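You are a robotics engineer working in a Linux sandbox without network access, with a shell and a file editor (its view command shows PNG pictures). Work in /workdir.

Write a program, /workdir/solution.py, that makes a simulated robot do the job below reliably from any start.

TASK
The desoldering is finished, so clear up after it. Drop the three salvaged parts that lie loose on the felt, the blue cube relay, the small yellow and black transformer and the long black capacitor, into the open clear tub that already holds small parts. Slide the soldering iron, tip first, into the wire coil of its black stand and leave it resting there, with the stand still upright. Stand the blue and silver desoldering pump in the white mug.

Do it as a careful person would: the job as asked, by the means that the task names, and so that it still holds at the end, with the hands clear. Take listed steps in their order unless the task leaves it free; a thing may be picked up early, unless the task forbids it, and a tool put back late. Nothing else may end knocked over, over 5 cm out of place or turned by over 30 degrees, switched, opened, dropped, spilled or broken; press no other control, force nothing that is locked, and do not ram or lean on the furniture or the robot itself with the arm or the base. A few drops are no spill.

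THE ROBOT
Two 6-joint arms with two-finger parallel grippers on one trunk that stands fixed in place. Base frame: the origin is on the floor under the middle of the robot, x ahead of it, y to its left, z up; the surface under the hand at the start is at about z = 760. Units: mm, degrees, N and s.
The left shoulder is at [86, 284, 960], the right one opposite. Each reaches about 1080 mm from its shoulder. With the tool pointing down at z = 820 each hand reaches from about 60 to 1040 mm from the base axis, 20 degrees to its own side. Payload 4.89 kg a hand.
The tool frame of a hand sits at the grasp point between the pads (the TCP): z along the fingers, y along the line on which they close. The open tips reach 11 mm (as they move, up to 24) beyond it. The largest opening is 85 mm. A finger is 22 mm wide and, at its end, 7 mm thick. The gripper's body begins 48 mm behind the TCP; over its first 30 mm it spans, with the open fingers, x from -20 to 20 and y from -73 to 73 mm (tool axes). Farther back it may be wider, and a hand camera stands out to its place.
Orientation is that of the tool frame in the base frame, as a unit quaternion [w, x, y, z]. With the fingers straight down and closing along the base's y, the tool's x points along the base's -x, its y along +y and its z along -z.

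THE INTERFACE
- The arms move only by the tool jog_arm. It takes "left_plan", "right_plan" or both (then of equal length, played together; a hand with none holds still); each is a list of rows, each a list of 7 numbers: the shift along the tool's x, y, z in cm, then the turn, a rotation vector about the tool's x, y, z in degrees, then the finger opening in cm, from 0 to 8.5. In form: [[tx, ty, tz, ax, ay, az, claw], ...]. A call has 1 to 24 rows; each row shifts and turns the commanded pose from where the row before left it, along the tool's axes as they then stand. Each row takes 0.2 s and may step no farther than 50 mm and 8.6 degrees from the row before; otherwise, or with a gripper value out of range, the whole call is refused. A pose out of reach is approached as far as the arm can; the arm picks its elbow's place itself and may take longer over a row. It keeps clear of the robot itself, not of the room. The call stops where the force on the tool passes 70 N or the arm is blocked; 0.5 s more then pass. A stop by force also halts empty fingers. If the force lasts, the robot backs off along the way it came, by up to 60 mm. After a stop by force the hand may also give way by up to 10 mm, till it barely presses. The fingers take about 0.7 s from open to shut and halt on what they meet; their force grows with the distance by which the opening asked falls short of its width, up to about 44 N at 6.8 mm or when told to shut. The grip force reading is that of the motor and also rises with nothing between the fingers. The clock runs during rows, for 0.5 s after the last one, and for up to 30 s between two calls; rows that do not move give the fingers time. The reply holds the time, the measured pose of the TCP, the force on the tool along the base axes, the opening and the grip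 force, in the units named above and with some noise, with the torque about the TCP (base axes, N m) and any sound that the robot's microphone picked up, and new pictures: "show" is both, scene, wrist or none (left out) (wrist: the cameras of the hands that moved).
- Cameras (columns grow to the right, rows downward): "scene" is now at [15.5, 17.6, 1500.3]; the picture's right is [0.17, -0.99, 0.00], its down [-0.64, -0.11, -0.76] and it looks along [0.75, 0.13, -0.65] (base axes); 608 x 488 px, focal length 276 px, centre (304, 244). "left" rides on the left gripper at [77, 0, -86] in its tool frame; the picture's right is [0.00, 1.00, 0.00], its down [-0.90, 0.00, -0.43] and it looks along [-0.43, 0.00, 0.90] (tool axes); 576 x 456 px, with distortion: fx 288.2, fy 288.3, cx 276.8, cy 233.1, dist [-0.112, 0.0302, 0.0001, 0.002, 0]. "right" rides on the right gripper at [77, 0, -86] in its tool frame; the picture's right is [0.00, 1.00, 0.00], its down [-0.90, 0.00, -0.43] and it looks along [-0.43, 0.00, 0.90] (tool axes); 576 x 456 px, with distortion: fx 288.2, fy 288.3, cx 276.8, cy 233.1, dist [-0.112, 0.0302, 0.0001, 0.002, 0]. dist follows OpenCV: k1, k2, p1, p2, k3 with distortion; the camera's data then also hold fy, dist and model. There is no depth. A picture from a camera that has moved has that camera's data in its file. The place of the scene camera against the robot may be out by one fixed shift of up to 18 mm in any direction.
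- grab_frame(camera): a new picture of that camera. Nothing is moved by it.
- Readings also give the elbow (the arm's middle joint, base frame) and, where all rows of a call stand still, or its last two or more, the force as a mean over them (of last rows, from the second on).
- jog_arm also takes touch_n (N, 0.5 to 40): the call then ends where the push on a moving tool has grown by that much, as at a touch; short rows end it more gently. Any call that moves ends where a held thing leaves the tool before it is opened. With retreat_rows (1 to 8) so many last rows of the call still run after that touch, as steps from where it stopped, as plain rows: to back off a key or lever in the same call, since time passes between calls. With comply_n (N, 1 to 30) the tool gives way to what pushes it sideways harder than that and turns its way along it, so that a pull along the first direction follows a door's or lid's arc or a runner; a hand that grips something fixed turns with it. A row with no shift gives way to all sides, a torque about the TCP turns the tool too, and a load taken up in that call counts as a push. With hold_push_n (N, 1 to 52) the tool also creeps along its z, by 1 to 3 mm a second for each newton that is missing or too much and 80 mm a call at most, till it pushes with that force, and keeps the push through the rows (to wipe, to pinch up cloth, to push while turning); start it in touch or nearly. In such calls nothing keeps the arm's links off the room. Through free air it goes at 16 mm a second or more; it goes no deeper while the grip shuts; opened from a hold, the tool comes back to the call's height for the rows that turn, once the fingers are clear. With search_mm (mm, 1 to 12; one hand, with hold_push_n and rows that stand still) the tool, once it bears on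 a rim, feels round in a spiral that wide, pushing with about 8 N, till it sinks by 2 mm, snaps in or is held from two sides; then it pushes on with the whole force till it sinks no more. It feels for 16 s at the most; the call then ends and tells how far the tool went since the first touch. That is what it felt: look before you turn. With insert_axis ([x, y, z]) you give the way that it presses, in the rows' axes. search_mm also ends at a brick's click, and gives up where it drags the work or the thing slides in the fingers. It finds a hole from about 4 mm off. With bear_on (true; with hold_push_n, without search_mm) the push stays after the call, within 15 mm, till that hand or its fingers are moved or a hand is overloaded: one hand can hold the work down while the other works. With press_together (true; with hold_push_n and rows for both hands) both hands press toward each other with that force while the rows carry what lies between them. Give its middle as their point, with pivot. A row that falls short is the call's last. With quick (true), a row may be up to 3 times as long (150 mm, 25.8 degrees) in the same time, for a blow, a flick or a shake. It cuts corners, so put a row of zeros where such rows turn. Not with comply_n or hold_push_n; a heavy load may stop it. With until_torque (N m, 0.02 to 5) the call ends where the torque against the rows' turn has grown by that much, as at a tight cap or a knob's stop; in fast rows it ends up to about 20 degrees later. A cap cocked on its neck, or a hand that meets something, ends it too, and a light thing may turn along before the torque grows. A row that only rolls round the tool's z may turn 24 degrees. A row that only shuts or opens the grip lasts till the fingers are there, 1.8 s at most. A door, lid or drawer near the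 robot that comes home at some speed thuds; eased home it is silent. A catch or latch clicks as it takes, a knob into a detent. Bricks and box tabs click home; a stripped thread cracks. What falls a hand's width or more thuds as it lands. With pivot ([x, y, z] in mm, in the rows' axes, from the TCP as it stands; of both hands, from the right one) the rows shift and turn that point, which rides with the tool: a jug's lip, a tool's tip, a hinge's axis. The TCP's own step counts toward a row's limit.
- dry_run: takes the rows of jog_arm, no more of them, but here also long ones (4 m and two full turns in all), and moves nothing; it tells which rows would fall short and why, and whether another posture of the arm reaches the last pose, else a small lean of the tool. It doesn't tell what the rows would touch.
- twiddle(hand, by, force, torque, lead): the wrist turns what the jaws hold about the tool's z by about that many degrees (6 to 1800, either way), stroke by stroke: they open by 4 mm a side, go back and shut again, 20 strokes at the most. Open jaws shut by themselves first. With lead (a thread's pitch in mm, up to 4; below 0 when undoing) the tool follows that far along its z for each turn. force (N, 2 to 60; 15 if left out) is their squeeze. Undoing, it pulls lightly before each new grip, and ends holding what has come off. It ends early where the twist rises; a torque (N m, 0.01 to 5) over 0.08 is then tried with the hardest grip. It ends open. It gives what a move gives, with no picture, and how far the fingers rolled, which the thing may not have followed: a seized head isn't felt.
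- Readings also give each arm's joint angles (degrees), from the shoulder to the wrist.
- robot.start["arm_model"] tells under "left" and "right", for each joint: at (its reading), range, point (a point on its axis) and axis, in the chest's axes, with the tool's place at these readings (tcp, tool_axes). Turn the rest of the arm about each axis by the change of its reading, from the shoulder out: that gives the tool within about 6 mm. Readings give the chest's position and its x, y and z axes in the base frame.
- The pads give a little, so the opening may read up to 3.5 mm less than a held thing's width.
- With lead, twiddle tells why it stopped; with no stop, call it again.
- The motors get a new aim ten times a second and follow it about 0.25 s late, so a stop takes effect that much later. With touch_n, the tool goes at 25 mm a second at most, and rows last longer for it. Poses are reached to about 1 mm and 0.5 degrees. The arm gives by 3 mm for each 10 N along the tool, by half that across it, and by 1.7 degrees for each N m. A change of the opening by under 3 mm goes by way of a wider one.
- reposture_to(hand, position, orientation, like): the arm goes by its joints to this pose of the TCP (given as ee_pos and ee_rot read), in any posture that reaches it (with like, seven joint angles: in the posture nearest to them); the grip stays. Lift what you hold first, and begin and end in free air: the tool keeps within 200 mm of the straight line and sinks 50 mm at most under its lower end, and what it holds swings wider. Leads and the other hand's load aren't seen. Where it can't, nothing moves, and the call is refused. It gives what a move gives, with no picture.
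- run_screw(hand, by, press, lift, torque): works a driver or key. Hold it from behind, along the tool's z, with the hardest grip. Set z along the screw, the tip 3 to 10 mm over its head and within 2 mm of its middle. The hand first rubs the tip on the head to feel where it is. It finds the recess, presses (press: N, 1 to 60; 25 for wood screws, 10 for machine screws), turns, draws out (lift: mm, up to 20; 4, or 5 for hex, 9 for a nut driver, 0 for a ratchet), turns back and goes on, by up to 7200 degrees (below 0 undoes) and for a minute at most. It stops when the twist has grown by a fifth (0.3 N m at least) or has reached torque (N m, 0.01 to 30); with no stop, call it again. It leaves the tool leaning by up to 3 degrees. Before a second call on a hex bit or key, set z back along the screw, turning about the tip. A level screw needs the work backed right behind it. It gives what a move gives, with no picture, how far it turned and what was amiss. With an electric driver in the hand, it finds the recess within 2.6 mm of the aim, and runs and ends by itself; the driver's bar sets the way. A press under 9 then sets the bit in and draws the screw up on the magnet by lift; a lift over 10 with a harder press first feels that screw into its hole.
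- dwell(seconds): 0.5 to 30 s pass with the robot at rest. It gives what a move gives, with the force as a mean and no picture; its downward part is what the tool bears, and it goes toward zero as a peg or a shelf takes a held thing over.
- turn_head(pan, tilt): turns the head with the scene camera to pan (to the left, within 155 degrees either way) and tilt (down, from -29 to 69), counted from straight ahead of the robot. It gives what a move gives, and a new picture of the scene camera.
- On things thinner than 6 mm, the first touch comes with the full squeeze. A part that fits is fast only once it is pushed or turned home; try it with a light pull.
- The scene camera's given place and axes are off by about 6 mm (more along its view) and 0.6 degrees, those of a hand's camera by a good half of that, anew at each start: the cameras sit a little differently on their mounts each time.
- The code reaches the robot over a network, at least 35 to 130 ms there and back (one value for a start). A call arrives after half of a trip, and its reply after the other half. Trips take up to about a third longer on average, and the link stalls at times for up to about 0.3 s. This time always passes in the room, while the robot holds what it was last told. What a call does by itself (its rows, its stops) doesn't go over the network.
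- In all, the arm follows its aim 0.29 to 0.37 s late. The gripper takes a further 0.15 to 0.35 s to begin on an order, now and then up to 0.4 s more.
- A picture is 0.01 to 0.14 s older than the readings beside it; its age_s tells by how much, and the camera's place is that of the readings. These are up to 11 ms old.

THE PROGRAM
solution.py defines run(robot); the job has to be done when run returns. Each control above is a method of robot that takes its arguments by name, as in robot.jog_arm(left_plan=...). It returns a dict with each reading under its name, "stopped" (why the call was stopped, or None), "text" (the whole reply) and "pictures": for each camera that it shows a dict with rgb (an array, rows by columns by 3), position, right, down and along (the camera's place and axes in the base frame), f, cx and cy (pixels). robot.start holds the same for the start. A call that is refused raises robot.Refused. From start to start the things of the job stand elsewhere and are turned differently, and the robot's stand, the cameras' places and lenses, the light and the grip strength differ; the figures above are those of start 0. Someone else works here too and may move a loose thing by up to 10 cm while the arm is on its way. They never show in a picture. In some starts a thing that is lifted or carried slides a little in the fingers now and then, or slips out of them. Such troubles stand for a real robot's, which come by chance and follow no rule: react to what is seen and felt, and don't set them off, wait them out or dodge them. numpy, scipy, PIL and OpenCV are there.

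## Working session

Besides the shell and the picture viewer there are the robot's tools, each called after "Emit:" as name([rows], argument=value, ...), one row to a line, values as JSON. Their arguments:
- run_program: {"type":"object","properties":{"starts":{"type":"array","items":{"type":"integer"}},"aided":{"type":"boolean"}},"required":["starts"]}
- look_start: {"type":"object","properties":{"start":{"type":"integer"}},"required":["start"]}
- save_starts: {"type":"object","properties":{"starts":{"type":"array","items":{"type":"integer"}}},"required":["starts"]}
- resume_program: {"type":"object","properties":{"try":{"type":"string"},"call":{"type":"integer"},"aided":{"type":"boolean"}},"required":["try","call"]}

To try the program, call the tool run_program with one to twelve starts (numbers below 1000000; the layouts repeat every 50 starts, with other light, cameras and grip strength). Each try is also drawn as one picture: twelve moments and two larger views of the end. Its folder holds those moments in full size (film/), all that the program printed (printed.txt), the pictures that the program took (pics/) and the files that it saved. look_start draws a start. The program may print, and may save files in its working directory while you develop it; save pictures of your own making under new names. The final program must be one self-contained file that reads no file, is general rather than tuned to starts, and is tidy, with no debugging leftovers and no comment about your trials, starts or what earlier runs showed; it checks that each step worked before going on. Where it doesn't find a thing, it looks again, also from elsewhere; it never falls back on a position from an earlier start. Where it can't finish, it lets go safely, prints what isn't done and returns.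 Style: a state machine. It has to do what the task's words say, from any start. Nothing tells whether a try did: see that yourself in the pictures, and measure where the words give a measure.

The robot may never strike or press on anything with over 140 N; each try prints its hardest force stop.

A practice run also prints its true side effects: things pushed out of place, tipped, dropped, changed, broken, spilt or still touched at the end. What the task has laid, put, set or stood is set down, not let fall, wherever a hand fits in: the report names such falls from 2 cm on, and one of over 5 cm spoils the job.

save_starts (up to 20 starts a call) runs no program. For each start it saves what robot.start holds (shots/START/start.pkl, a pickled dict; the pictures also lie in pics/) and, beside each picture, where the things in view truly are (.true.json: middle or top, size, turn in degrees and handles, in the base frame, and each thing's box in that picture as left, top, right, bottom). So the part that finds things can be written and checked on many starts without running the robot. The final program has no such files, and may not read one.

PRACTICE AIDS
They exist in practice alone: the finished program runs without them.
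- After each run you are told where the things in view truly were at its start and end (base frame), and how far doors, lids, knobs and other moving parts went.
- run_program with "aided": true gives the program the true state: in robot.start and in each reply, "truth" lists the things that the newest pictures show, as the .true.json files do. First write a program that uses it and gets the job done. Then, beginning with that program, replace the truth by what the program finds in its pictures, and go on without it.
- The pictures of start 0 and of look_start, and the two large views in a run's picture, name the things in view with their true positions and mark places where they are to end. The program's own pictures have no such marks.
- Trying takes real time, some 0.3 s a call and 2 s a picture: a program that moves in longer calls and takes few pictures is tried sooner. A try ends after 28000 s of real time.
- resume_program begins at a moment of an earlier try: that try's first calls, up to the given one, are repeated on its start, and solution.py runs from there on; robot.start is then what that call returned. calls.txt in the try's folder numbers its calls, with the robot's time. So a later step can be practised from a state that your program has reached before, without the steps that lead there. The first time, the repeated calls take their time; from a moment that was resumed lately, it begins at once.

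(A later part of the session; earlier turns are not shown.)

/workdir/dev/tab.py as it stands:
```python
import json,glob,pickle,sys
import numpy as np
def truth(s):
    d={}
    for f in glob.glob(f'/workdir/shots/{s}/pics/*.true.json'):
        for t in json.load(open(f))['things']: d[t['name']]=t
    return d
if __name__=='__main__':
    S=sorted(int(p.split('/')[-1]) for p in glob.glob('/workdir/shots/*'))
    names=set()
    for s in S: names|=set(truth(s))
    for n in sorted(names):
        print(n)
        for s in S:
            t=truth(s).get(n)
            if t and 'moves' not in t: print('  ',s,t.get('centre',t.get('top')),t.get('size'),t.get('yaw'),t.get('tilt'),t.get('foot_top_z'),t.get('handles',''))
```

```bash
cd /workdir; cat > dev/mont.py <<'E'
import sys,cv2,numpy as np
def mont(files,out,cols=3,scale=1.0,crop=None,labels=None):
    ims=[]
    for i,f in enumerate(files):
        im=cv2.imread(f) if isinstance(f,str) else f
        if crop: im=im[crop[1]:crop[3],crop[0]:crop[2]]
        if scale!=1: im=cv2.resize(im,None,fx=scale,fy=scale,interpolation=cv2.INTER_CUBIC if scale>1 else cv2.INTER_AREA)
        im=im.copy()
        lab=labels[i] if labels else (f[-32:] if isinstance(f,str) else str(i))
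        cv2.putText(im,str(lab),(4,14),0,0.45,(0,255,255),1)
        ims.append(im)
    h=max(i.shape[0] for i in ims); w=max(i.shape[1] for i in ims)
    rows=(len(ims)+cols-1)//cols
    M=np.zeros((rows*h,cols*w,3),np.uint8)
    for k,im in enumerate(ims):
        r,c=divmod(k,cols); M[r*h:r*h+im.shape[0],c*w:c*w+im.shape[1]]=im
    cv2.imwrite(out,M)
if __name__=='__main__':
    mont(sys.argv[4:],sys.argv[1],int(sys.argv[2]),float(sys.argv[3]))
E
python3 dev/mont.py view/a.png 3 1 shots/{0,1,2}/pics/000_scene.png shots/{0,1,2}/pics/000_right.png shots/{0,1,2}/pics/000_left.png
python3 - <<'E'
import sys; sys.path.insert(0,'dev')
from tab import *
for s in range(30):
    t=truth(s); d=pickle.load(open(f'shots/{s}/start.pkl','rb'))
    m=t.get('mug',{})
    print(s,m.get('centre'),m.get('yaw'),d['left_ee_pos'],d['right_ee_pos'],d['head pan, tilt'],d['chest position'],np.round(d['left_ee_rot'],2),np.round(d['right_ee_rot'],2), d['pictures']['scene']['f'],d['pictures']['left']['f'])
E
```

```text
0 [926.0, 190.0, 807.0] -136.0 [433.8, 355.0, 1067.3] [556.9, -62.2, 1095.9] [9.8, 40.3] [0.1, 0.1, 960.0] [0. 0. 1. 0.] [0. 0. 1. 0.] 276.0 288.2
1 [564.0, -34.0, 807.0] -5.0 [575.5, 278.8, 1131.4] [527.7, -189.0, 1153.7] [1.5, 52.9] [-0.1, -0.0, 959.9] [0. 0. 1. 0.] [0. 0. 1. 0.] 289.6 288.2
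2 [819.0, 135.0, 807.0] -60.0 [478.3, 292.6, 1138.4] [537.2, -159.0, 1112.9] [4.8, 48.6] [0.0, -0.1, 959.8] [0. 0. 1. 0.] [0. 0. 1. 0.] 244.4 288.2
3 [870.0, 171.0, 807.0] 176.0 [505.8, 352.7, 1101.1] [466.6, -85.8, 1156.4] [1.2, 45.6] [-0.1, 0.1, 960.1] [0. 0. 1. 0.] [0. 0. 1. 0.] 288.7 288.2
4 [940.0, 136.0, 807.0] 84.0 [631.5, 290.8, 1099.0] [520.2, -208.5, 1084.8] [-2.8, 51.2] [-0.0, -0.1, 960.0] [0. 0. 1. 0.] [0. 0. 1. 0.] 265.9 288.2
5 [917.0, 102.0, 807.0] 154.0 [566.0, 217.3, 1066.1] [537.0, -160.5, 1110.1] [-3.4, 40.3] [-0.1, -0.0, 960.2] [0. 0. 1. 0.] [0. 0. 1. 0.] 291.3 288.2
6 [840.0, 177.0, 807.0] -60.0 [548.2, 375.4, 1105.7] [549.8, -109.1, 1120.2] [-1.5, 48.5] [0.0, 0.1, 959.9] [0. 0. 1. 0.] [0. 0. 1. 0.] 248.2 288.2
7 [849.0, 140.0, 807.0] 9.0 [589.8, 323.2, 1170.3] [464.2, -97.7, 1155.9] [-7.9, 44.1] [-0.1, 0.1, 959.9] [0. 0. 1. 0.] [0. 0. 1. 0.] 274.7 288.2
8 [698.0, 161.0, 807.0] -40.0 [422.2, 368.8, 1069.3] [540.7, -147.8, 1130.1] [15.2, 49.0] [-0.1, -0.1, 960.0] [0. 0. 1. 0.] [0. 0. 1. 0.] 250.7 288.2
9 [728.0, 139.0, 807.0] -171.0 [615.0, 307.2, 1118.0] [541.5, -144.0, 1097.2] [-5.6, 53.7] [-0.0, -0.2, 959.9] [0. 0. 1. 0.] [0. 0. 1. 0.] 308.8 288.2
10 [900.0, 76.0, 807.0] 3.0 [500.1, 253.0, 1162.2] [541.5, -144.4, 1066.4] [-0.3, 44.9] [-0.1, -0.1, 960.0] [0. 0. 1. 0.] [0. 0. 1. 0.] 296.7 288.2
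11 [899.0, 128.0, 807.0] 44.0 [478.5, 292.2, 1164.4] [544.2, -134.9, 1141.7] [-5.5, 48.4] [0.0, 0.0, 960.1] [0. 0. 1. 0.] [0. 0. 1. 0.] 305.1 288.2
12 [840.0, 174.0, 807.0] -1.0 [476.3, 295.3, 1079.7] [461.5, -110.2, 1170.1] [-7.0, 50.6] [0.0, -0.1, 959.8] [0. 0. 1. 0.] [0. 0. 1. 0.] 249.6 288.2
13 [934.0, 172.0, 807.0] 135.0 [547.6, 310.0, 1106.4] [554.6, -80.6, 1084.6] [1.5, 36.0] [0.1, -0.0, 959.8] [0. 0. 1. 0.] [0. 0. 1. 0.] 298.9 288.2
14 [867.0, 138.0, 807.0] 129.0 [510.9, 230.6, 1103.0] [572.1, -198.1, 1088.1] [-14.9, 46.3] [-0.0, -0.1, 959.8] [0. 0. 1. 0.] [0. 0. 1. 0.] 238.5 288.2
15 [870.0, 41.0, 807.0] 9.0 [605.5, 285.4, 1115.4] [543.7, -135.9, 1094.3] [-8.9, 44.6] [0.2, -0.1, 959.9] [0. 0. 1. 0.] [0. 0. 1. 0.] 287.7 288.2
16 [882.0, 198.0, 807.0] 4.0 [556.1, 336.1, 1151.5] [551.3, -99.8, 1098.3] [8.2, 43.5] [0.1, -0.0, 959.9] [0. 0. 1. 0.] [0. 0. 1. 0.] 261.3 288.2
17 [870.0, 65.0, 807.0] 63.0 [526.9, 191.2, 1135.1] [526.2, -193.8, 1153.0] [-5.3, 53.1] [-0.1, -0.0, 960.2] [0. 0. 1. 0.] [0. 0. 1. 0.] 276.5 288.2
18 [953.0, 116.0, 807.0] -179.0 [480.2, 289.0, 1088.8] [541.4, -145.0, 1150.2] [-2.3, 40.2] [-0.0, -0.1, 960.1] [0. 0. 1. 0.] [0. 0. 1. 0.] 291.5 288.2
19 [933.0, 169.0, 807.0] -164.0 [487.3, 354.0, 1095.0] [466.8, -84.2, 1175.4] [-2.3, 37.4] [0.0, -0.0, 960.0] [0. 0. 1. 0.] [0. 0. 1. 0.] 252.6 288.2
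20 [519.0, -15.0, 807.0] -155.0 [635.5, 219.8, 1093.2] [570.6, -251.3, 1102.5] [3.1, 49.8] [0.1, 0.2, 960.1] [0. 0. 1. 0.] [0. 0. 1. 0.] 306.3 288.2
21 [828.0, 131.0, 807.0] -73.0 [624.7, 299.9, 1124.7] [553.4, -86.9, 1077.9] [10.9, 46.9] [-0.1, 0.0, 960.0] [0. 0. 1. 0.] [0. 0. 1. 0.] 264.8 288.2
22 [910.0, 104.0, 807.0] 122.0 [611.6, 286.2, 1127.0] [549.8, -108.5, 1102.9] [-1.0, 44.3] [0.2, 0.0, 960.0] [0. 0. 1. 0.] [0. 0. 1. 0.] 316.0 288.2
23 [884.0, 69.0, 807.0] 167.0 [588.6, 268.9, 1128.2] [523.4, -200.7, 1168.0] [-9.3, 42.5] [0.1, -0.0, 960.3] [0. 0. 1. 0.] [0. 0. 1. 0.] 294.4 288.2
24 [871.0, 132.0, 807.0] -124.0 [513.1, 321.7, 1078.7] [544.8, -131.2, 1119.6] [-4.7, 53.6] [-0.0, 0.1, 960.0] [0. 0. 1. 0.] [0. 0. 1. 0.] 244.2 288.2
25 [858.0, 95.0, 807.0] -22.0 [526.0, 193.9, 1136.3] [510.6, -230.6, 1133.1] [-7.3, 48.2] [-0.0, -0.2, 960.0] [0. 0. 1. 0.] [0. 0. 1. 0.] 291.4 288.2
26 [822.0, 185.0, 807.0] -106.0 [475.6, 296.8, 1085.3] [545.4, -128.9, 1095.2] [5.7, 48.4] [0.1, 0.2, 960.0] [0. 0. 1. 0.] [0. 0. 1. 0.] 296.1 288.2
27 [932.0, 152.0, 807.0] 110.0 [514.9, 329.8, 1143.9] [555.6, -74.1, 1068.2] [-5.2, 52.2] [0.0, -0.1, 960.1] [0. 0. 1. 0.] [0. 0. 1. 0.] 274.8 288.2
28 [794.0, 128.0, 807.0] 93.0 [483.2, 365.8, 1166.1] [605.6, -135.8, 1089.1] [8.9, 51.5] [-0.1, 0.1, 960.0] [0. 0. 1. 0.] [0. 0. 1. 0.] 305.7 288.2
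29 [896.0, 214.0, 807.0] 5.0 [501.8, 343.1, 1075.8] [470.5, -60.2, 1174.9] [13.6, 52.3] [0.1, -0.0, 960.0] [0. 0. 1. 0.] [0. 0. 1. 0.] 271.2 288.2
```

View /workdir/view/a.png

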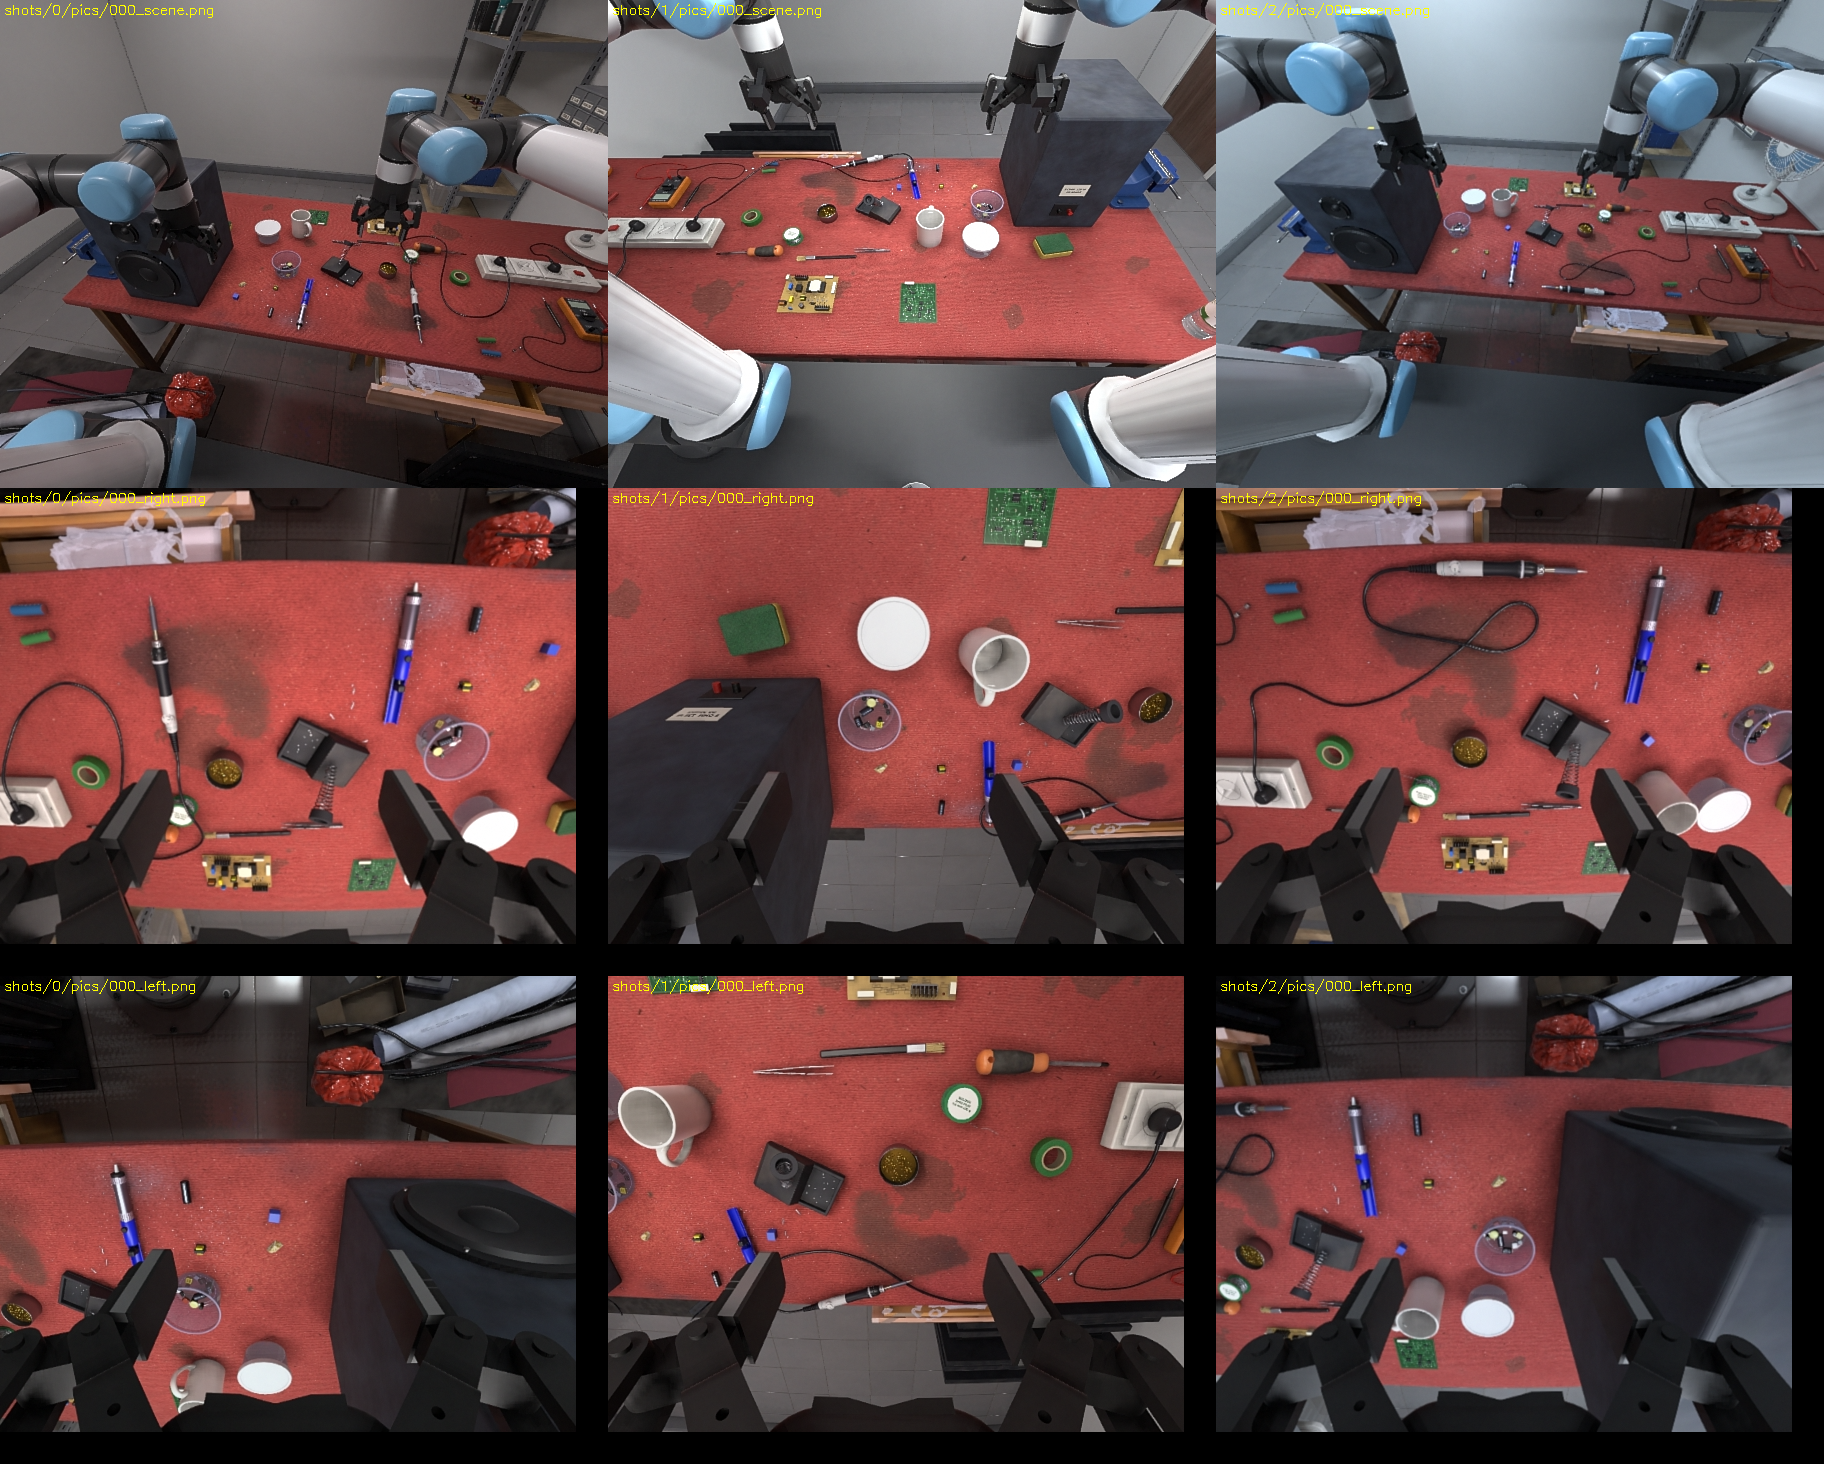

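```bash
cd /workdir; python3 - <<'E'
import sys; sys.path.insert(0,'dev')
from mont import mont
mont([f'shots/{s}/pics/000_right.png' for s in range(3,15)],'view/a.png',4,0.85,crop=(0,0,576,420),labels=list(range(3,15)))
mont([f'shots/{s}/pics/000_right.png' for s in range(15,30)],'view/b.png',4,0.85,crop=(0,0,576,420),labels=list(range(15,30)))
E
```

```text
(no output)
```

View /workdir/view/a.png

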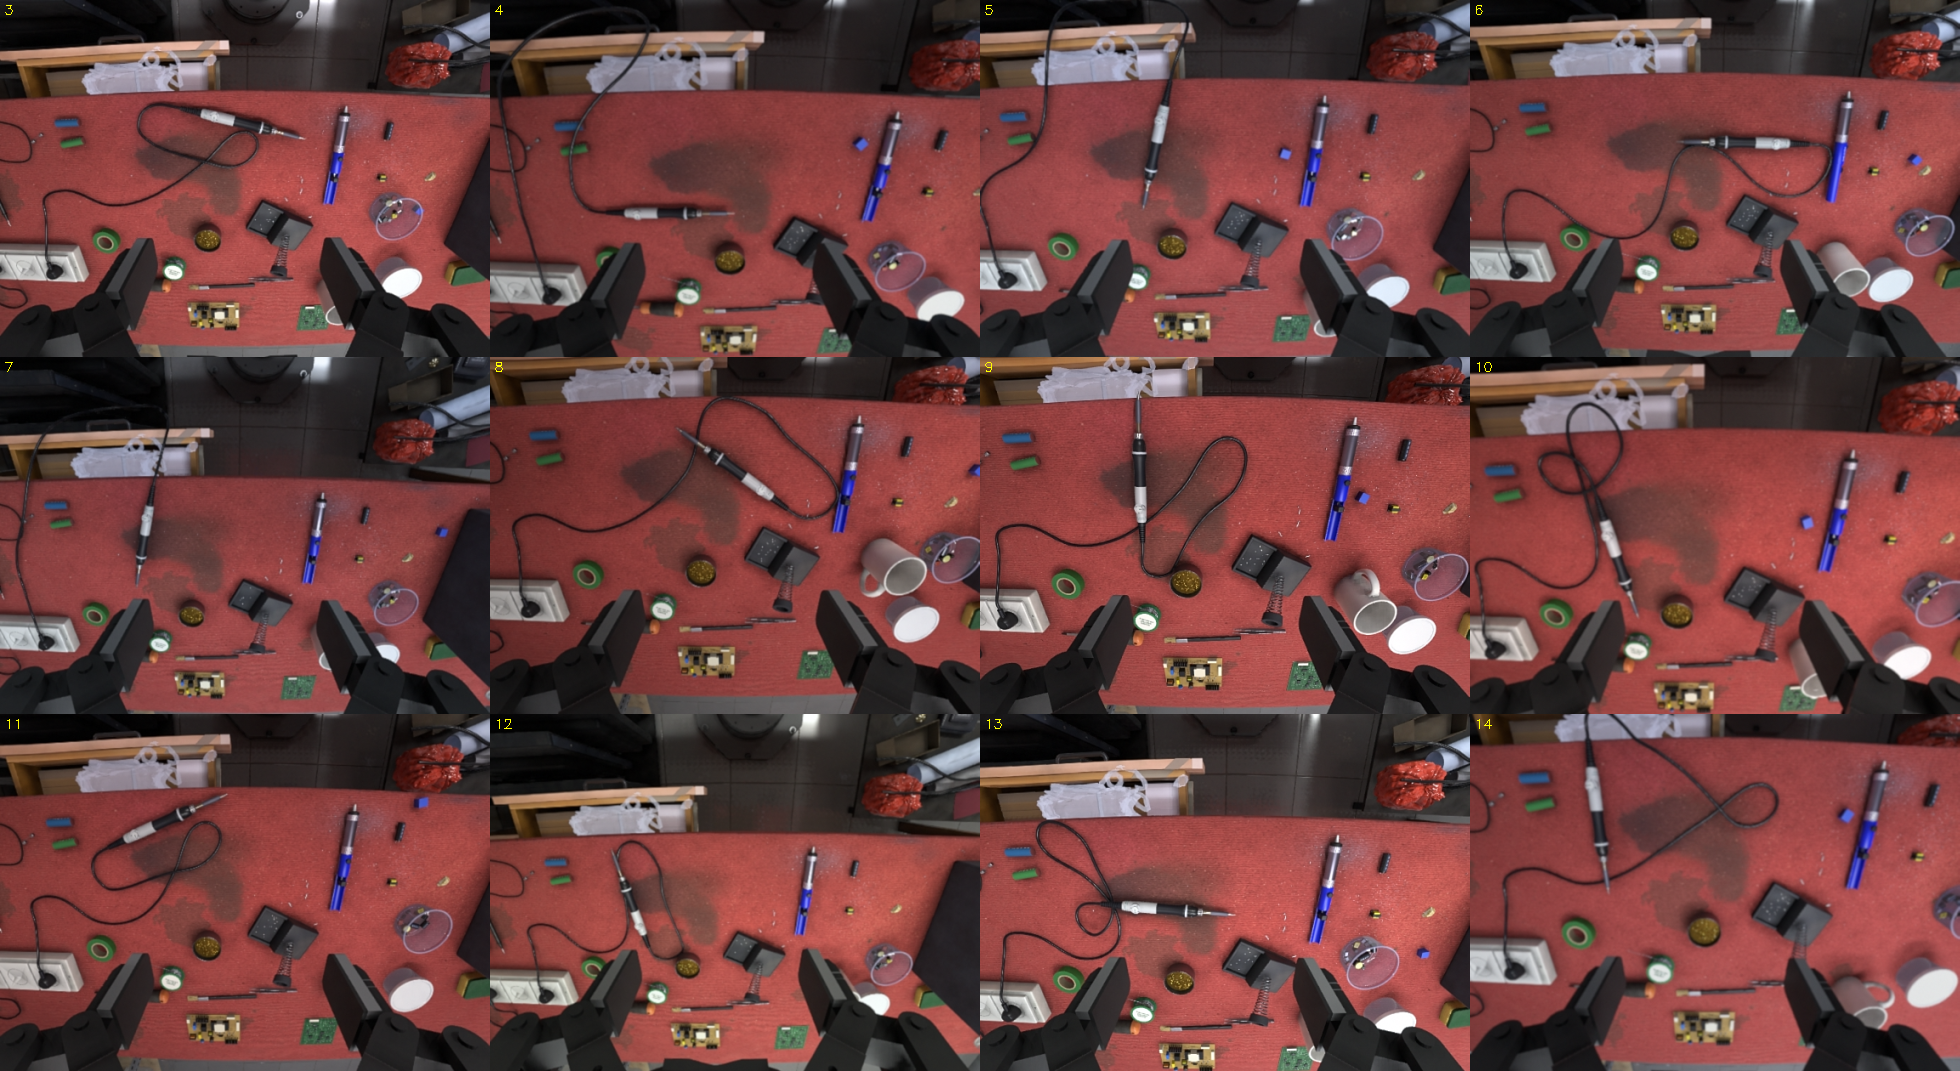

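View /workdir/view/b.png

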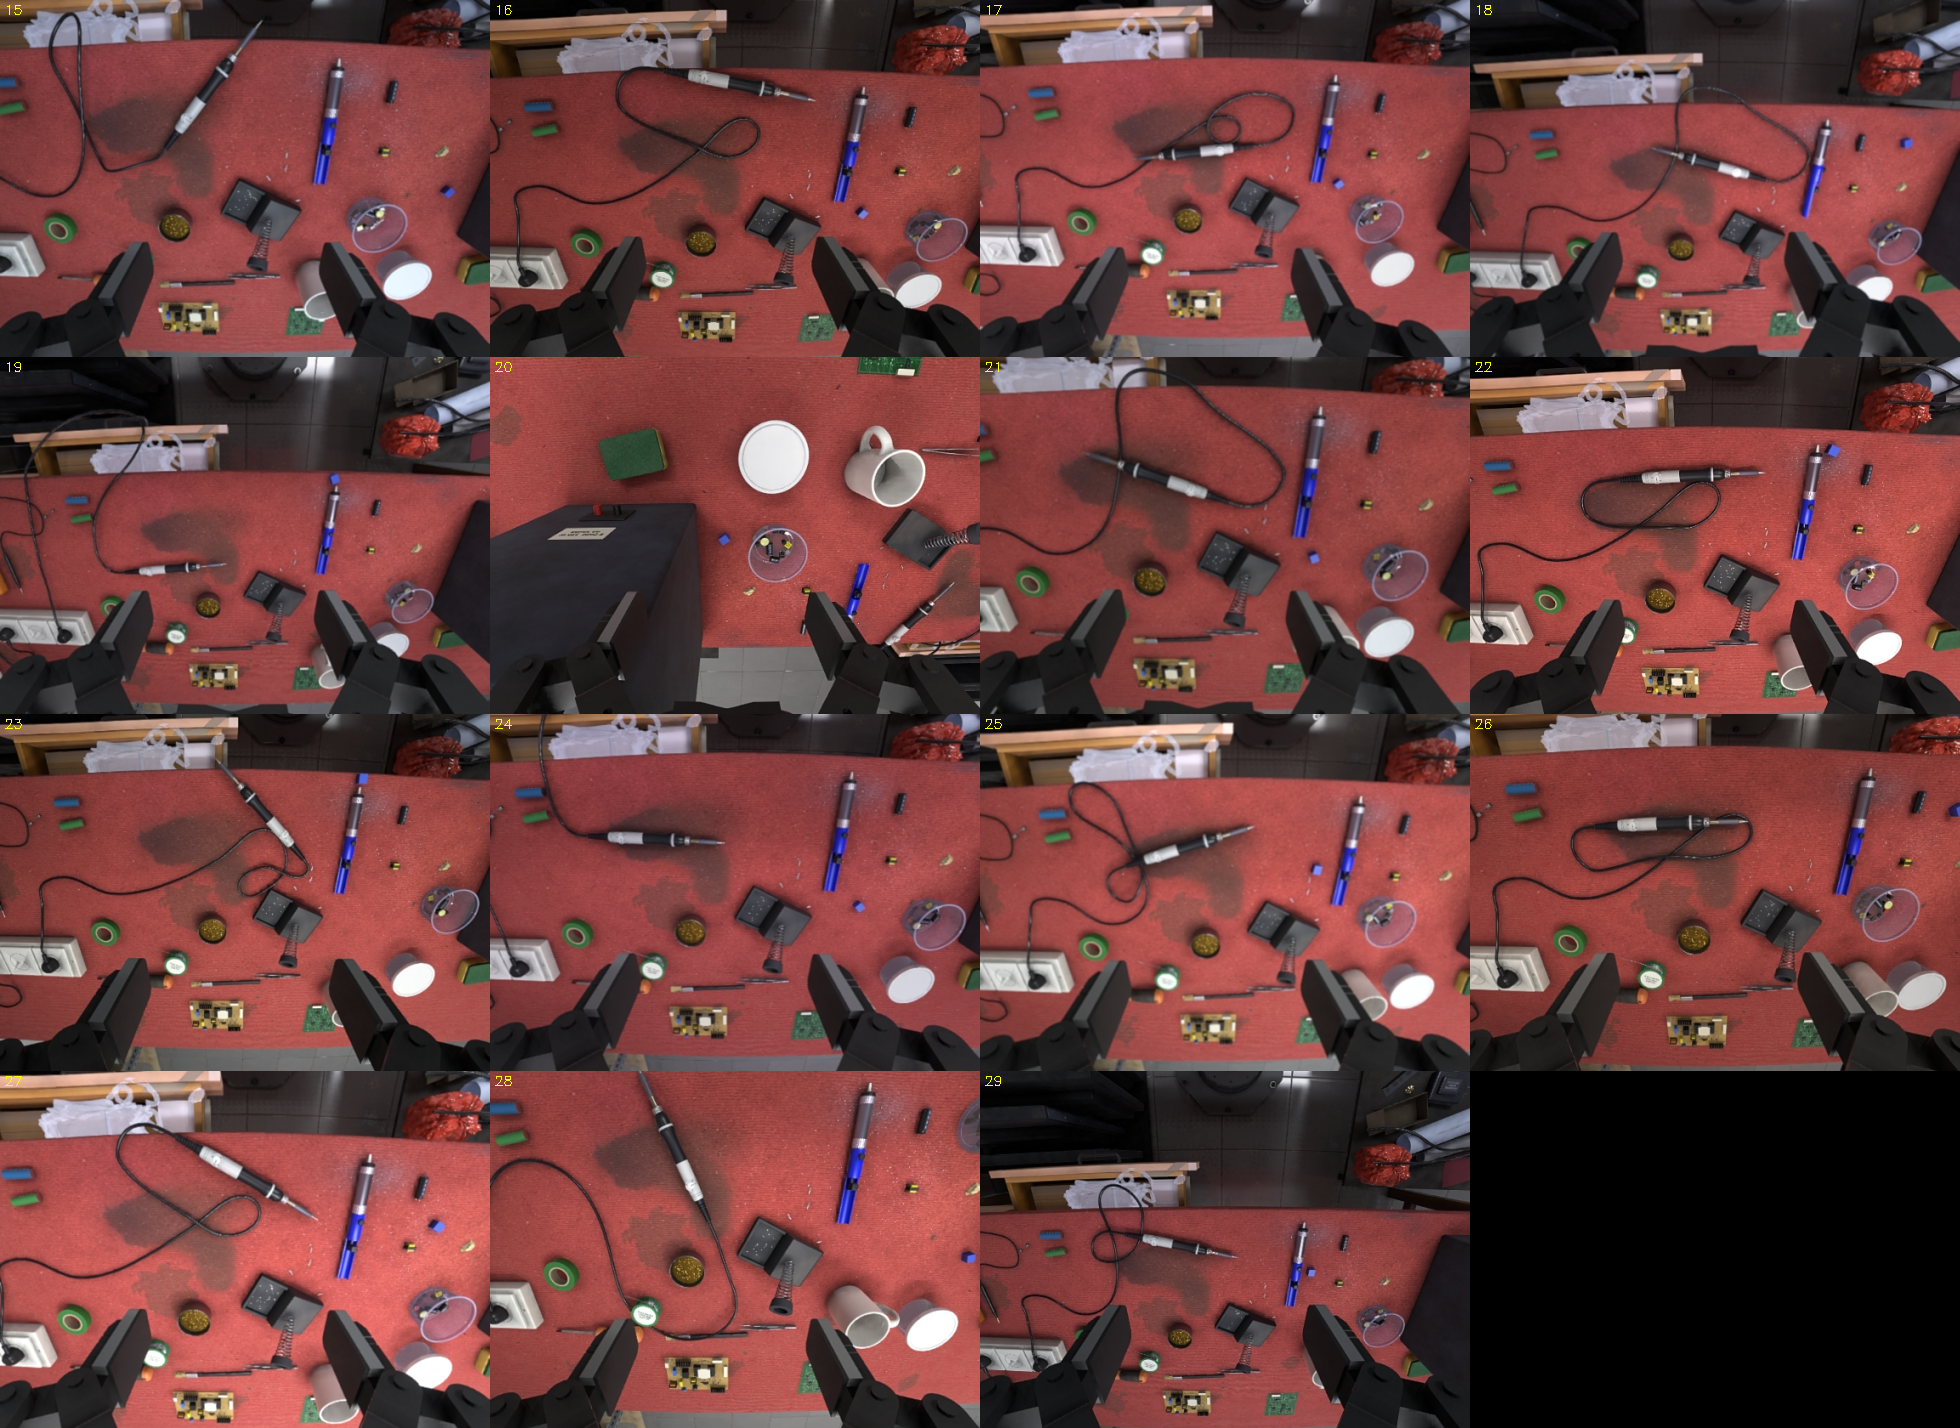

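```bash
cd /workdir
cat > dev/kin.py <<'E'
import numpy as np
from scipy.spatial.transform import Rotation as Rot
def unit(v):
    v=np.asarray(v,float); return v/np.linalg.norm(v,axis=-1,keepdims=True)
def quat2R(q): return Rot.from_quat([q[1],q[2],q[3],q[0]]).as_matrix()
def R2quat(R):
    q=Rot.from_matrix(R).as_quat(); return [float(q[3]),float(q[0]),float(q[1]),float(q[2])]
def frame(z,x):
    z=unit(z); x=np.asarray(x,float); x=unit(x-z*(x@z)); return np.column_stack([x,np.cross(z,x),z])
A2,A3,D4,D5,D6=425.,392.,134.,100.,242.
def ik(side,p,R):
    """side +1 left, -1 right. p (...,3), R (...,3,3). returns q (...,6) deg, nan if out of reach"""
    m=np.array([1,side,1.])
    z=R[...,:,2]*m; x=R[...,:,0]*m
    w=p*m-D6*z-np.array([60,420,960.])
    r=np.hypot(w[...,0],w[...,1])
    with np.errstate(invalid='ignore'):
        az=np.arctan2(w[...,1],w[...,0])+np.arcsin(D4/r)
        f=np.stack([np.cos(az),np.sin(az),0*az],-1); n=np.stack([-np.sin(az),np.cos(az),0*az],-1)
        q6=np.arccos(np.clip(-(z*n).sum(-1),-1,1))
        a=unit(np.cross(z,n))
        e=w-D5*a
        u=(e*f).sum(-1); v=e[...,2]
        q4=np.arccos((u*u+v*v-A2*A2-A3*A3)/(2*A2*A3))
        q2=np.arctan2(u,v)-np.arctan2(A3*np.sin(q4),A2+A3*np.cos(q4))
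        ang=np.arctan2((a*f).sum(-1),a[...,2])
        q5=(q2+q4-ang+np.pi/2+np.radians(76))%(2*np.pi)-np.radians(76)
        q7=np.arctan2((np.cross(-a,x)*-z).sum(-1),(-a*x).sum(-1))
    return np.degrees(np.stack([-az,q2,q4,q5,q6,q7],-1))
if __name__=='__main__':
    import pickle
    for s in range(6):
        d=pickle.load(open(f'/workdir/shots/{s}/start.pkl','rb'))
        for h,sd in(('left',1),('right',-1)):
            print(np.round(ik(sd,np.array(d[h+'_ee_pos']),quat2R(d[h+'_ee_rot'])),1),d[h+'_joint angles'])
E
python3 dev/kin.py
cat > solution.py <<'E'
import sys,os,pickle,time
sys.path.insert(0,'/workdir/dev')
import numpy as np
from scipy.spatial.transform import Rotation as Rot
from kin import *
SIDE={'left':1,'right':-1}
class B:
    def __init__(s,robot): s.r=robot; s.st=robot.start; s.pics=[]
    def pose(s,h): return np.array(s.st[h+'_ee_pos']),quat2R(s.st[h+'_ee_rot'])
    def move(s,h,p,R,w=85,step=35,ang=7,**kw):
        p0,R0=s.pose(h); rv=Rot.from_matrix(R0.T@R).as_rotvec()
        n=int(max(np.linalg.norm(p-p0)/step,np.degrees(np.linalg.norm(rv))/ang))+1
        rows=[]
        for i in range(n):
            Ri=R0@Rot.from_rotvec(rv*i/n).as_matrix()
            rows.append([*(Ri.T@(p-p0)/n/10),*np.degrees(rv/n),w/10])
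        for i in range(0,n,24):
            s.st=s.r.jog_arm(**{h+'_plan':[[float(v) for v in r] for r in rows[i:i+24]]},**kw)
        p1,R1=s.pose(h)
        print(h,'t',s.st['time_s'],'err',np.round(p1-p,1),np.round(np.degrees(Rot.from_matrix(R.T@R1).as_rotvec()),1),s.st['stopped'],s.st[h+'_joint angles'],np.round(ik(SIDE[h],p1,R1),1))
    def snap(s,h,tag):
        r=s.r.grab_frame(camera=h)
        s.pics.append(dict(tag=tag,h=h,pic=r['pictures'][h],pose=s.pose(h) if h!='scene' else None,truth=r.get('truth')))
        return r
    def look(s,h,target,dist,az,el,tag,w=85,flip=False):
        d=-np.array([np.cos(np.radians(el))*np.cos(np.radians(az)),np.cos(np.radians(el))*np.sin(np.radians(az)),np.sin(np.radians(el))])
        # the tool's z is the view direction; the camera lies on the side of az (or opposite)
        hx=np.array([np.cos(np.radians(az)),np.sin(np.radians(az)),0])
        R=frame(d,hx*(-1 if flip else 1))
        R=R@Rot.from_rotvec([0,np.radians(15),0]).as_matrix()
        p=np.array(target)-d*dist-R@np.array([77,0,-86])
        s.move(h,p,R,w); s.snap(h,tag)
def run(robot):
    b=B(robot)
    print(os.getcwd(), [k for k in robot.start])
    down=frame([0,0,-1],[-1,0,0])
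    b.move('left',np.array([300,420,1150.]),down)
    r=b.snap('scene','s'); print(r['text'], list(r))
    h='right'
    b.look(h,[612,-232,771],230,180,90,'iron')
    b.look(h,[560,-232,771],150,180,90,'irontip')
    b.look(h,[670,-232,771],150,180,90,'ironrear')
    b.move(h,np.array([650,-100,1000.]),down)
    b.look(h,[760,0,820],230,180,90,'standtop')
    b.move(h,np.array([720,-100,1000.]),down)
    b.look(h,[760,0,820],230,-117,50,'standside',flip=False) if 0 else None
    b.look(h,[579,121,771],220,180,90,'pump')
    b.look(h,[570,260,771],170,180,90,'parts')
    b.move(h,np.array([650,0,1000.]),down)
    R=frame([0,0,-1],[0,-1,0]); b.move(h,np.array([700,-100,1000.]),R)
    b.look(h,[760,0,820],230,-117,70,'standside70')
    R=frame([0,0,-1],[0,1,0]); b.move(h,np.array([700,-100,1000.]),down); b.move(h,np.array([700,-100,1000.]),R)
    b.look(h,[770,0,830],220,-117,30,'standside30',flip=True)
    b.look(h,[770,0,830],220,-117,10,'standside10',flip=True)
    b.look(h,[770,0,830],220,-117,45,'standside45',flip=True)
    b.look(h,[795,-5,865],170,-60,60,'mouth',flip=True)
    pickle.dump(b.pics,open('pics.pkl','wb'))
E
```

```text
[-10.8 -18.3 116.3  98.1  90.  -10.9] [-10.8, -18.3, 0.0, 116.3, 98.0, 90.0, -10.8]
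[23.1 14.5 80.4 95.  89.9 23.1] [23.1, 14.5, 0.0, 80.4, 95.0, 89.9, 23.1]
[ 0.8  3.4 88.1 91.6 90.   0.8] [0.8, 3.4, 0.0, 88.2, 91.6, 90.0, 0.8]
[11.4  1.7 86.8 88.4 90.  11.4] [11.4, 1.6, 0.0, 86.8, 88.4, 89.9, 11.4]
[ -0.9 -10.3  99.9  89.7  90.   -0.9] [-0.9, -10.3, 0.0, 100.0, 89.7, 90.0, -0.9]
[14.4  4.8 89.4 94.4 89.9 14.5] [14.4, 4.9, 0.0, 89.4, 94.3, 89.9, 14.4]
[ -8.7  -8.1 103.6  95.5  90.   -8.7] [-8.7, -8.1, 0.0, 103.6, 95.5, 90.0, -8.7]
[24.7  2.3 85.7 88.  90.  24.7] [24.7, 2.3, 0.0, 85.7, 88.0, 90.0, 24.7]
[-0.5 10.9 84.5 95.3 90.  -0.5] [-0.5, 10.9, 0.0, 84.5, 95.3, 90.0, -0.5]
[ 9.3  0.1 98.4 98.5 90.   9.3] [9.3, 0.1, 0.0, 98.4, 98.6, 90.0, 9.4]
[  7.6   5.9  95.1 101.   90.    7.6] [7.6, 5.8, 0.0, 95.1, 101.0, 90.0, 7.6]
[14.2  4.7 89.9 94.8 89.9 14.2] [14.2, 4.7, 0.0, 89.9, 94.7, 89.9, 14.3]
```

Emit:
run_program(starts=[0], aided=true)

```text
start 0: the program ran to its end; ended at 45 s after 30 calls; force stops 0; side effects: none; picture: runs/003_start0/film.png
truly, at the start (base frame, mm): small yellow transformer middle [620.0, 230.0, 768.0], turned -90.0 degrees; clear parts tub middle [710.0, 212.0, 788.0], turned -28.0 degrees; blue relay middle [558.0, 350.0, 767.0], turned 83.0 degrees; long black capacitor middle [520.0, 220.0, 766.0], turned -90.0 degrees; soldering iron middle [612.0, -232.0, 771.0], turned 0.0 degrees; iron stand coil top [746.0, 23.0, 803.0], turned -117.0 degrees; blue desoldering pump middle [579.0, 121.0, 770.0], turned -1.0 degrees; mug middle [926.0, 190.0, 807.0], turned -136.0 degrees; soldering iron stand middle [749.0, 8.0, 818.0], turned -117.0 degrees; black speaker cabinet middle [661.0, 577.0, 945.0], turned -90.0 degrees; rosin lump middle [618.0, 350.0, 764.0], turned -90.0 degrees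; desoldering pump release button middle [574.0, 121.0, 784.0], slid to -0.0 (shut 0.0, open 3.0); desoldering pump plunger middle [615.0, 120.0, 774.0], slid to 45.0 (shut 0.0, open 48.0); soldering iron heat dial middle [669.0, -232.0, 780.0], turned to 150.0 degrees (shut 0.0, open 250.0); brass wool middle [765.0, -150.0, 781.0], slid to -0.0 (shut 0.0, open 14.0); brass wool tip cleaner middle [765.0, -150.0, 775.0], turned -90.0 degrees
truly, at the end (base frame, mm): small yellow transformer middle [620.0, 230.0, 768.0], turned -90.0 degrees; clear parts tub middle [710.0, 212.0, 788.0], turned -28.0 degrees; blue relay middle [558.0, 350.0, 767.0], turned 83.0 degrees; long black capacitor middle [520.0, 220.0, 766.0], turned -90.0 degrees; soldering iron middle [612.0, -232.0, 771.0], turned 0.0 degrees; iron stand coil top [746.0, 23.0, 803.0], turned -117.0 degrees; blue desoldering pump middle [579.0, 121.0, 770.0], turned -1.0 degrees; mug middle [926.0, 190.0, 807.0], turned -136.0 degrees; soldering iron stand middle [749.0, 8.0, 818.0], turned -117.0 degrees; brass wool middle [765.0, -150.0, 781.0], slid to -0.0 (shut 0.0, open 14.0); brass wool tip cleaner middle [765.0, -150.0, 775.0], turned -90.0 degrees; tweezers leg middle [902.0, 13.0, 764.0], turned to -0.0 degrees (shut 0.0, open 5.0); black flux brush middle [931.0, -122.0, 764.0], turned -87.0 degrees; steel tweezers middle [908.0, 5.0, 764.0], turned -90.0 degrees; solder wire reel middle [852.0, -263.0, 774.0], turned -110.0 degrees; green power supply board middle [1050.0, -150.0, 769.0], turned -90.0 degrees
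truly, parts that move: desoldering pump release button slides from 0 (shut) to 3 (open) mm: -0 at the start, -0 to -0 on the way, -0 at the end; desoldering pump plunger slides from 0 (shut) to 48 (open) mm: 45 at the start, 45 to 45 on the way, 45 at the end; soldering iron heat dial turns from 0 (shut) to 250 (open) degrees: 150 at the start, 150 to 150 on the way, 150 at the end; brass wool slides from 0 (shut) to 14 (open) mm: -0 at the start, -0 to -0 on the way, -0 at the end; left bench drawer slides from 0 (shut) to 320 (open) mm: 92 at the start, 92 to 92 on the way, 92 at the end; tweezers leg turns from 0 (shut) to 5 (open) degrees: -0 at the start, -0 to -0 on the way, -0 at the end
 -0.1] None [4.5, 32.1, 0.0, 82.3, 99.5, 88.7, 4.2] [ 4.5 32.  82.4 99.5 88.6  4.2]
right t 6.1 err [-1.  -0.2  0.3] [ 0.3 -0.1  0. ] None [5.1, 31.8, 0.0, 96.5, 113.4, 89.1, 5.0] [  5.1  31.8  96.6 113.5  89.    5. ]
right t 7.9 err [ 1.4  1.3 -0.1] [-0.1  0.2 -0.1] None [4.3, 44.4, 0.0, 73.9, 103.2, 88.8, 4.1] [  4.3  44.4  73.9 103.2  88.8   4. ]
right t 10.3 err [ 0.3 -0.9 -0.5] [ 0.  -0.2  0.3] None [16.9, 24.9, 0.0, 80.6, 105.7, 90.0, 17.2] [ 16.9  24.9  80.6 105.7  90.1  17.2]
right t 12.5 err [-21.1 -12.9   5.5] [ 0.  -1.9 -0. ] None [18.7, 70.0, 0.0, 4.5, 62.1, 85.8, 18.2] [18.7 69.9  4.7 62.2 85.8 18.2]
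right t 14.4 err [ 1.5  1.2 -1.9] [-0.3  0.1 -0.1] None [15.3, 34.0, 0.0, 66.6, 100.6, 89.7, 15.2] [ 15.3  34.   66.6 100.6  89.6  15.2]
right t 16.9 err [ 0.2 -1.4  0.5] [ 0.4 -0.3  0.5] None [31.3, 52.9, 0.0, 47.7, 87.7, 82.8, 30.9] [31.3 52.9 47.6 87.7 82.8 30.9]
right t 18.9 err [ -1.7 -11.8   3.7] [-0.3  0.2 -0.2] None [38.5, 78.7, 0.0, 3.6, 70.5, 80.4, 37.3] [38.5 78.8  3.3 70.4 80.4 37.4]
right t 21.7 err [ 0.7  0.1 -1.4] [-0.1  0.  -0.1] None [24.7, 32.4, 0.0, 69.1, 101.7, 89.9, 24.6] [ 24.7  32.4  69.1 101.6  89.9  24.6]
right t 25.1 err [ 0.3 -1.   1.9] [ 0.   0.  -0.2] None [15.7, 31.0, 0.0, 70.8, 101.9, 90.1, -74.6] [ 15.7  31.   70.8 101.8  90.  -74.5]
right t 26.6 err [-0.6  0.1 -0.4] [-0.   0.4  0.2] None [20.9, 46.1, 0.0, 53.1, 102.6, 86.9, -41.9] [ 20.9  46.1  53.1 102.6  86.9 -41.9]
right t 30.3 err [ 0.   0.3 -0.9] [-0.1 -0.3 -0.2] None [15.8, 30.9, 0.0, 71.5, 102.8, 90.0, 15.6] [ 15.8  31.   71.4 102.7  90.   15.6]
right t 34.5 err [ 0.4 -0.3  0.8] [ 0.  -0.2  0.2] None [15.8, 31.2, 0.0, 70.7, 101.8, 90.2, 106.0] [ 15.8  31.2  70.8 101.9  90.2 106. ]
right t 38.7 err [-1.7  2.  20.3] [ 0.1 -1.7 -0.5] stopped in row 12 (right hand): the arm was blocked (forearm on something outside); the commanded pose is now the measured one [-3.4, 52.5, 0.0, 106.4, 212.0, 28.6, 146.1] [ -3.4  52.4 106.4 211.8  28.6 146. ]
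right t 40.8 err [-1.9 -0.7 74. ] [ -0.  -20.1  -0.7] stopped in row 2 (right hand): the arm was blocked (forearm on something outside); the commanded pose is now the measured one [-3.5, 52.7, 0.0, 105.7, 214.5, 27.7, 148.5] [ -3.5  52.7 105.8 214.5  27.8 148.6]
right t 42.3 err [-0.6 -0.   0.4] [ 0.4  0.4 -0.1] None [-0.9, 42.1, 0.0, 108.2, 187.7, 38.5, 134.4] [ -0.9  42.1 108.2 187.6  38.4 134.3]
right t 45.1 err [ 0.8 -1.6  0.1] [-0.4 -0.4  0.5] None [4.2, 65.8, 0.0, 27.9, 70.9, 50.6, 56.6] [ 4.2 65.8 28.  71.  50.6 56.5]
```

```bash
cd /workdir; ls runs/003_start0 runs/003_start0/pics | head -60; head -c 2500 runs/003_start0/printed.txt; head -5 runs/003_start0/calls.txt | cut -c1-200; python3 dev/mont.py view/a.png 3 1 $(ls runs/003_start0/pics/*right.png | tail -n 11)
```

```text
runs/003_start0:
calls.txt
film
film.png
pics
pics.pkl
printed.txt
solution.py

runs/003_start0/pics:
000_left.json
000_left.png
000_right.json
000_right.png
000_scene.json
000_scene.png
002_scene.json
002_scene.png
004_right.json
004_right.png
006_right.json
006_right.png
009_right.json
009_right.png
012_right.json
012_right.png
016_right.json
016_right.png
018_right.json
018_right.png
023_right.json
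023_right.png
029_right.json
029_right.png
032_right.json
032_right.png
034_right.json
034_right.png
036_right.json
036_right.png
/workdir/runs/003_start0 ['stopped', 'text', 'time_s', 'left_ee_pos', 'left_ee_rot', 'left_contact_force', 'left_ft_torque', 'left_width', 'left_grip_force', 'left_joint angles', 'left_elbow', 'right_ee_pos', 'right_ee_rot', 'right_contact_force', 'right_ft_torque', 'right_width', 'right_grip_force', 'right_joint angles', 'right_elbow', 'chest position', 'chest axes', 'head pan, tilt', 'truth', 'pictures', 'arm_model']
left t 1.8 err [-0.5 -1.3  1.6] [ 0.  -0.3  0.1] None [-33.9, -40.9, 0.0, 114.3, 73.6, 89.8, -33.9] [-33.9 -41.  114.3  73.6  89.8 -34.1]
taken ['stopped', 'text', 'taken', 'truth', 'pictures']
right t 4.5 err [-0.  -0.6  0.6] [-0.2 -0.1 -0.1] None [4.5, 32.1, 0.0, 82.3, 99.5, 88.7, 4.2] [ 4.5 32.  82.4 99.5 88.6  4.2]
right t 6.1 err [-1.  -0.2  0.3] [ 0.3 -0.1  0. ] None [5.1, 31.8, 0.0, 96.5, 113.4, 89.1, 5.0] [  5.1  31.8  96.6 113.5  89.    5. ]
right t 7.9 err [ 1.4  1.3 -0.1] [-0.1  0.2 -0.1] None [4.3, 44.4, 0.0, 73.9, 103.2, 88.8, 4.1] [  4.3  44.4  73.9 103.2  88.8   4. ]
right t 10.3 err [ 0.3 -0.9 -0.5] [ 0.  -0.2  0.3] None [16.9, 24.9, 0.0, 80.6, 105.7, 90.0, 17.2] [ 16.9  24.9  80.6 105.7  90.1  17.2]
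right t 12.5 err [-21.1 -12.9   5.5] [ 0.  -1.9 -0. ] None [18.7, 70.0, 0.0, 4.5, 62.1, 85.8, 18.2] [18.7 69.9  4.7 62.2 85.8 18.2]
right t 14.4 err [ 1.5  1.2 -1.9] [-0.3  0.1 -0.1] None [15.3, 34.0, 0.0, 66.6, 100.6, 89.7, 15.2] [ 15.3  34.   66.6 100.6  89.6  15.2]
right t 16.9 err [ 0.2 -1.4  0.5] [ 0.4 -0.3  0.5] None [31.3, 52.9, 0.0, 47.7, 87.7, 82.8, 30.9] [31.3 52.9 47.6 87.7 82.8 30.9]
right t 18.9 err [ -1.7 -11.8   3.7] [-0.3  0.2 -0.2] None [38.5, 78.7, 0.0, 3.6, 70.5, 80.4, 37.3] [38.5 78.8  3.3 70.4 80.4 37.4]
right t 21.7 err [ 0.7  0.1 -1.4] [-0.1  0.  -0.1] None [24.7, 32.4, 0.0, 69.1, 101.7, 89.9, 24.6] [ 24.7  32.4  69.1 101.6  89.9  24.6]
right t 25.1 err [ 0.3 -1.   1.9] [ 0.   0.  -0.2] None [15.7, 31.0, 0.0, 70.8, 101.9, 90.1, -74.6] [ 15.7  31.   70.8 101.8  90.  -74.5]
right t 26.6 err [-0.6  0.1 -0.4] [-0.   0.4  0.2] None [20.9, 46.1, 0.0, 53.1, 102.6, 86.9, -41.9] [ 20.9  46.1  53.1 102.6  86.9 -41.9]
right t 30.3 err [ 0.   0.3 -0.9] [-0.1 -0.3 -0.2] None [15.8, 30.9, 0.0, 71.5, 102.8, 90.0, 15.6] [ 15.8  31.   71.4 102.7  90.   15.6]
right t 34.5 err [ 0.4 -0.3  0.8] [ 0.  -0.2  0.2] None [15.8, 31.2, 0.0, 70.7, 101.8, 90.2, 106.0] [ 15.8  31.2  70.8 101.9  90.2 106. ]
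right t 38.7 err [-1.7  2.  20.3] [ 0.1 -1.7 -0.5] stopped in row 12 (right hand): the arm was blocked (forearm on something outside1 1.8 s jog_arm
2 2.0 s grab_frame
3 4.5 s jog_arm
4 4.7 s grab_frame
5 6.1 s jog_arm
```

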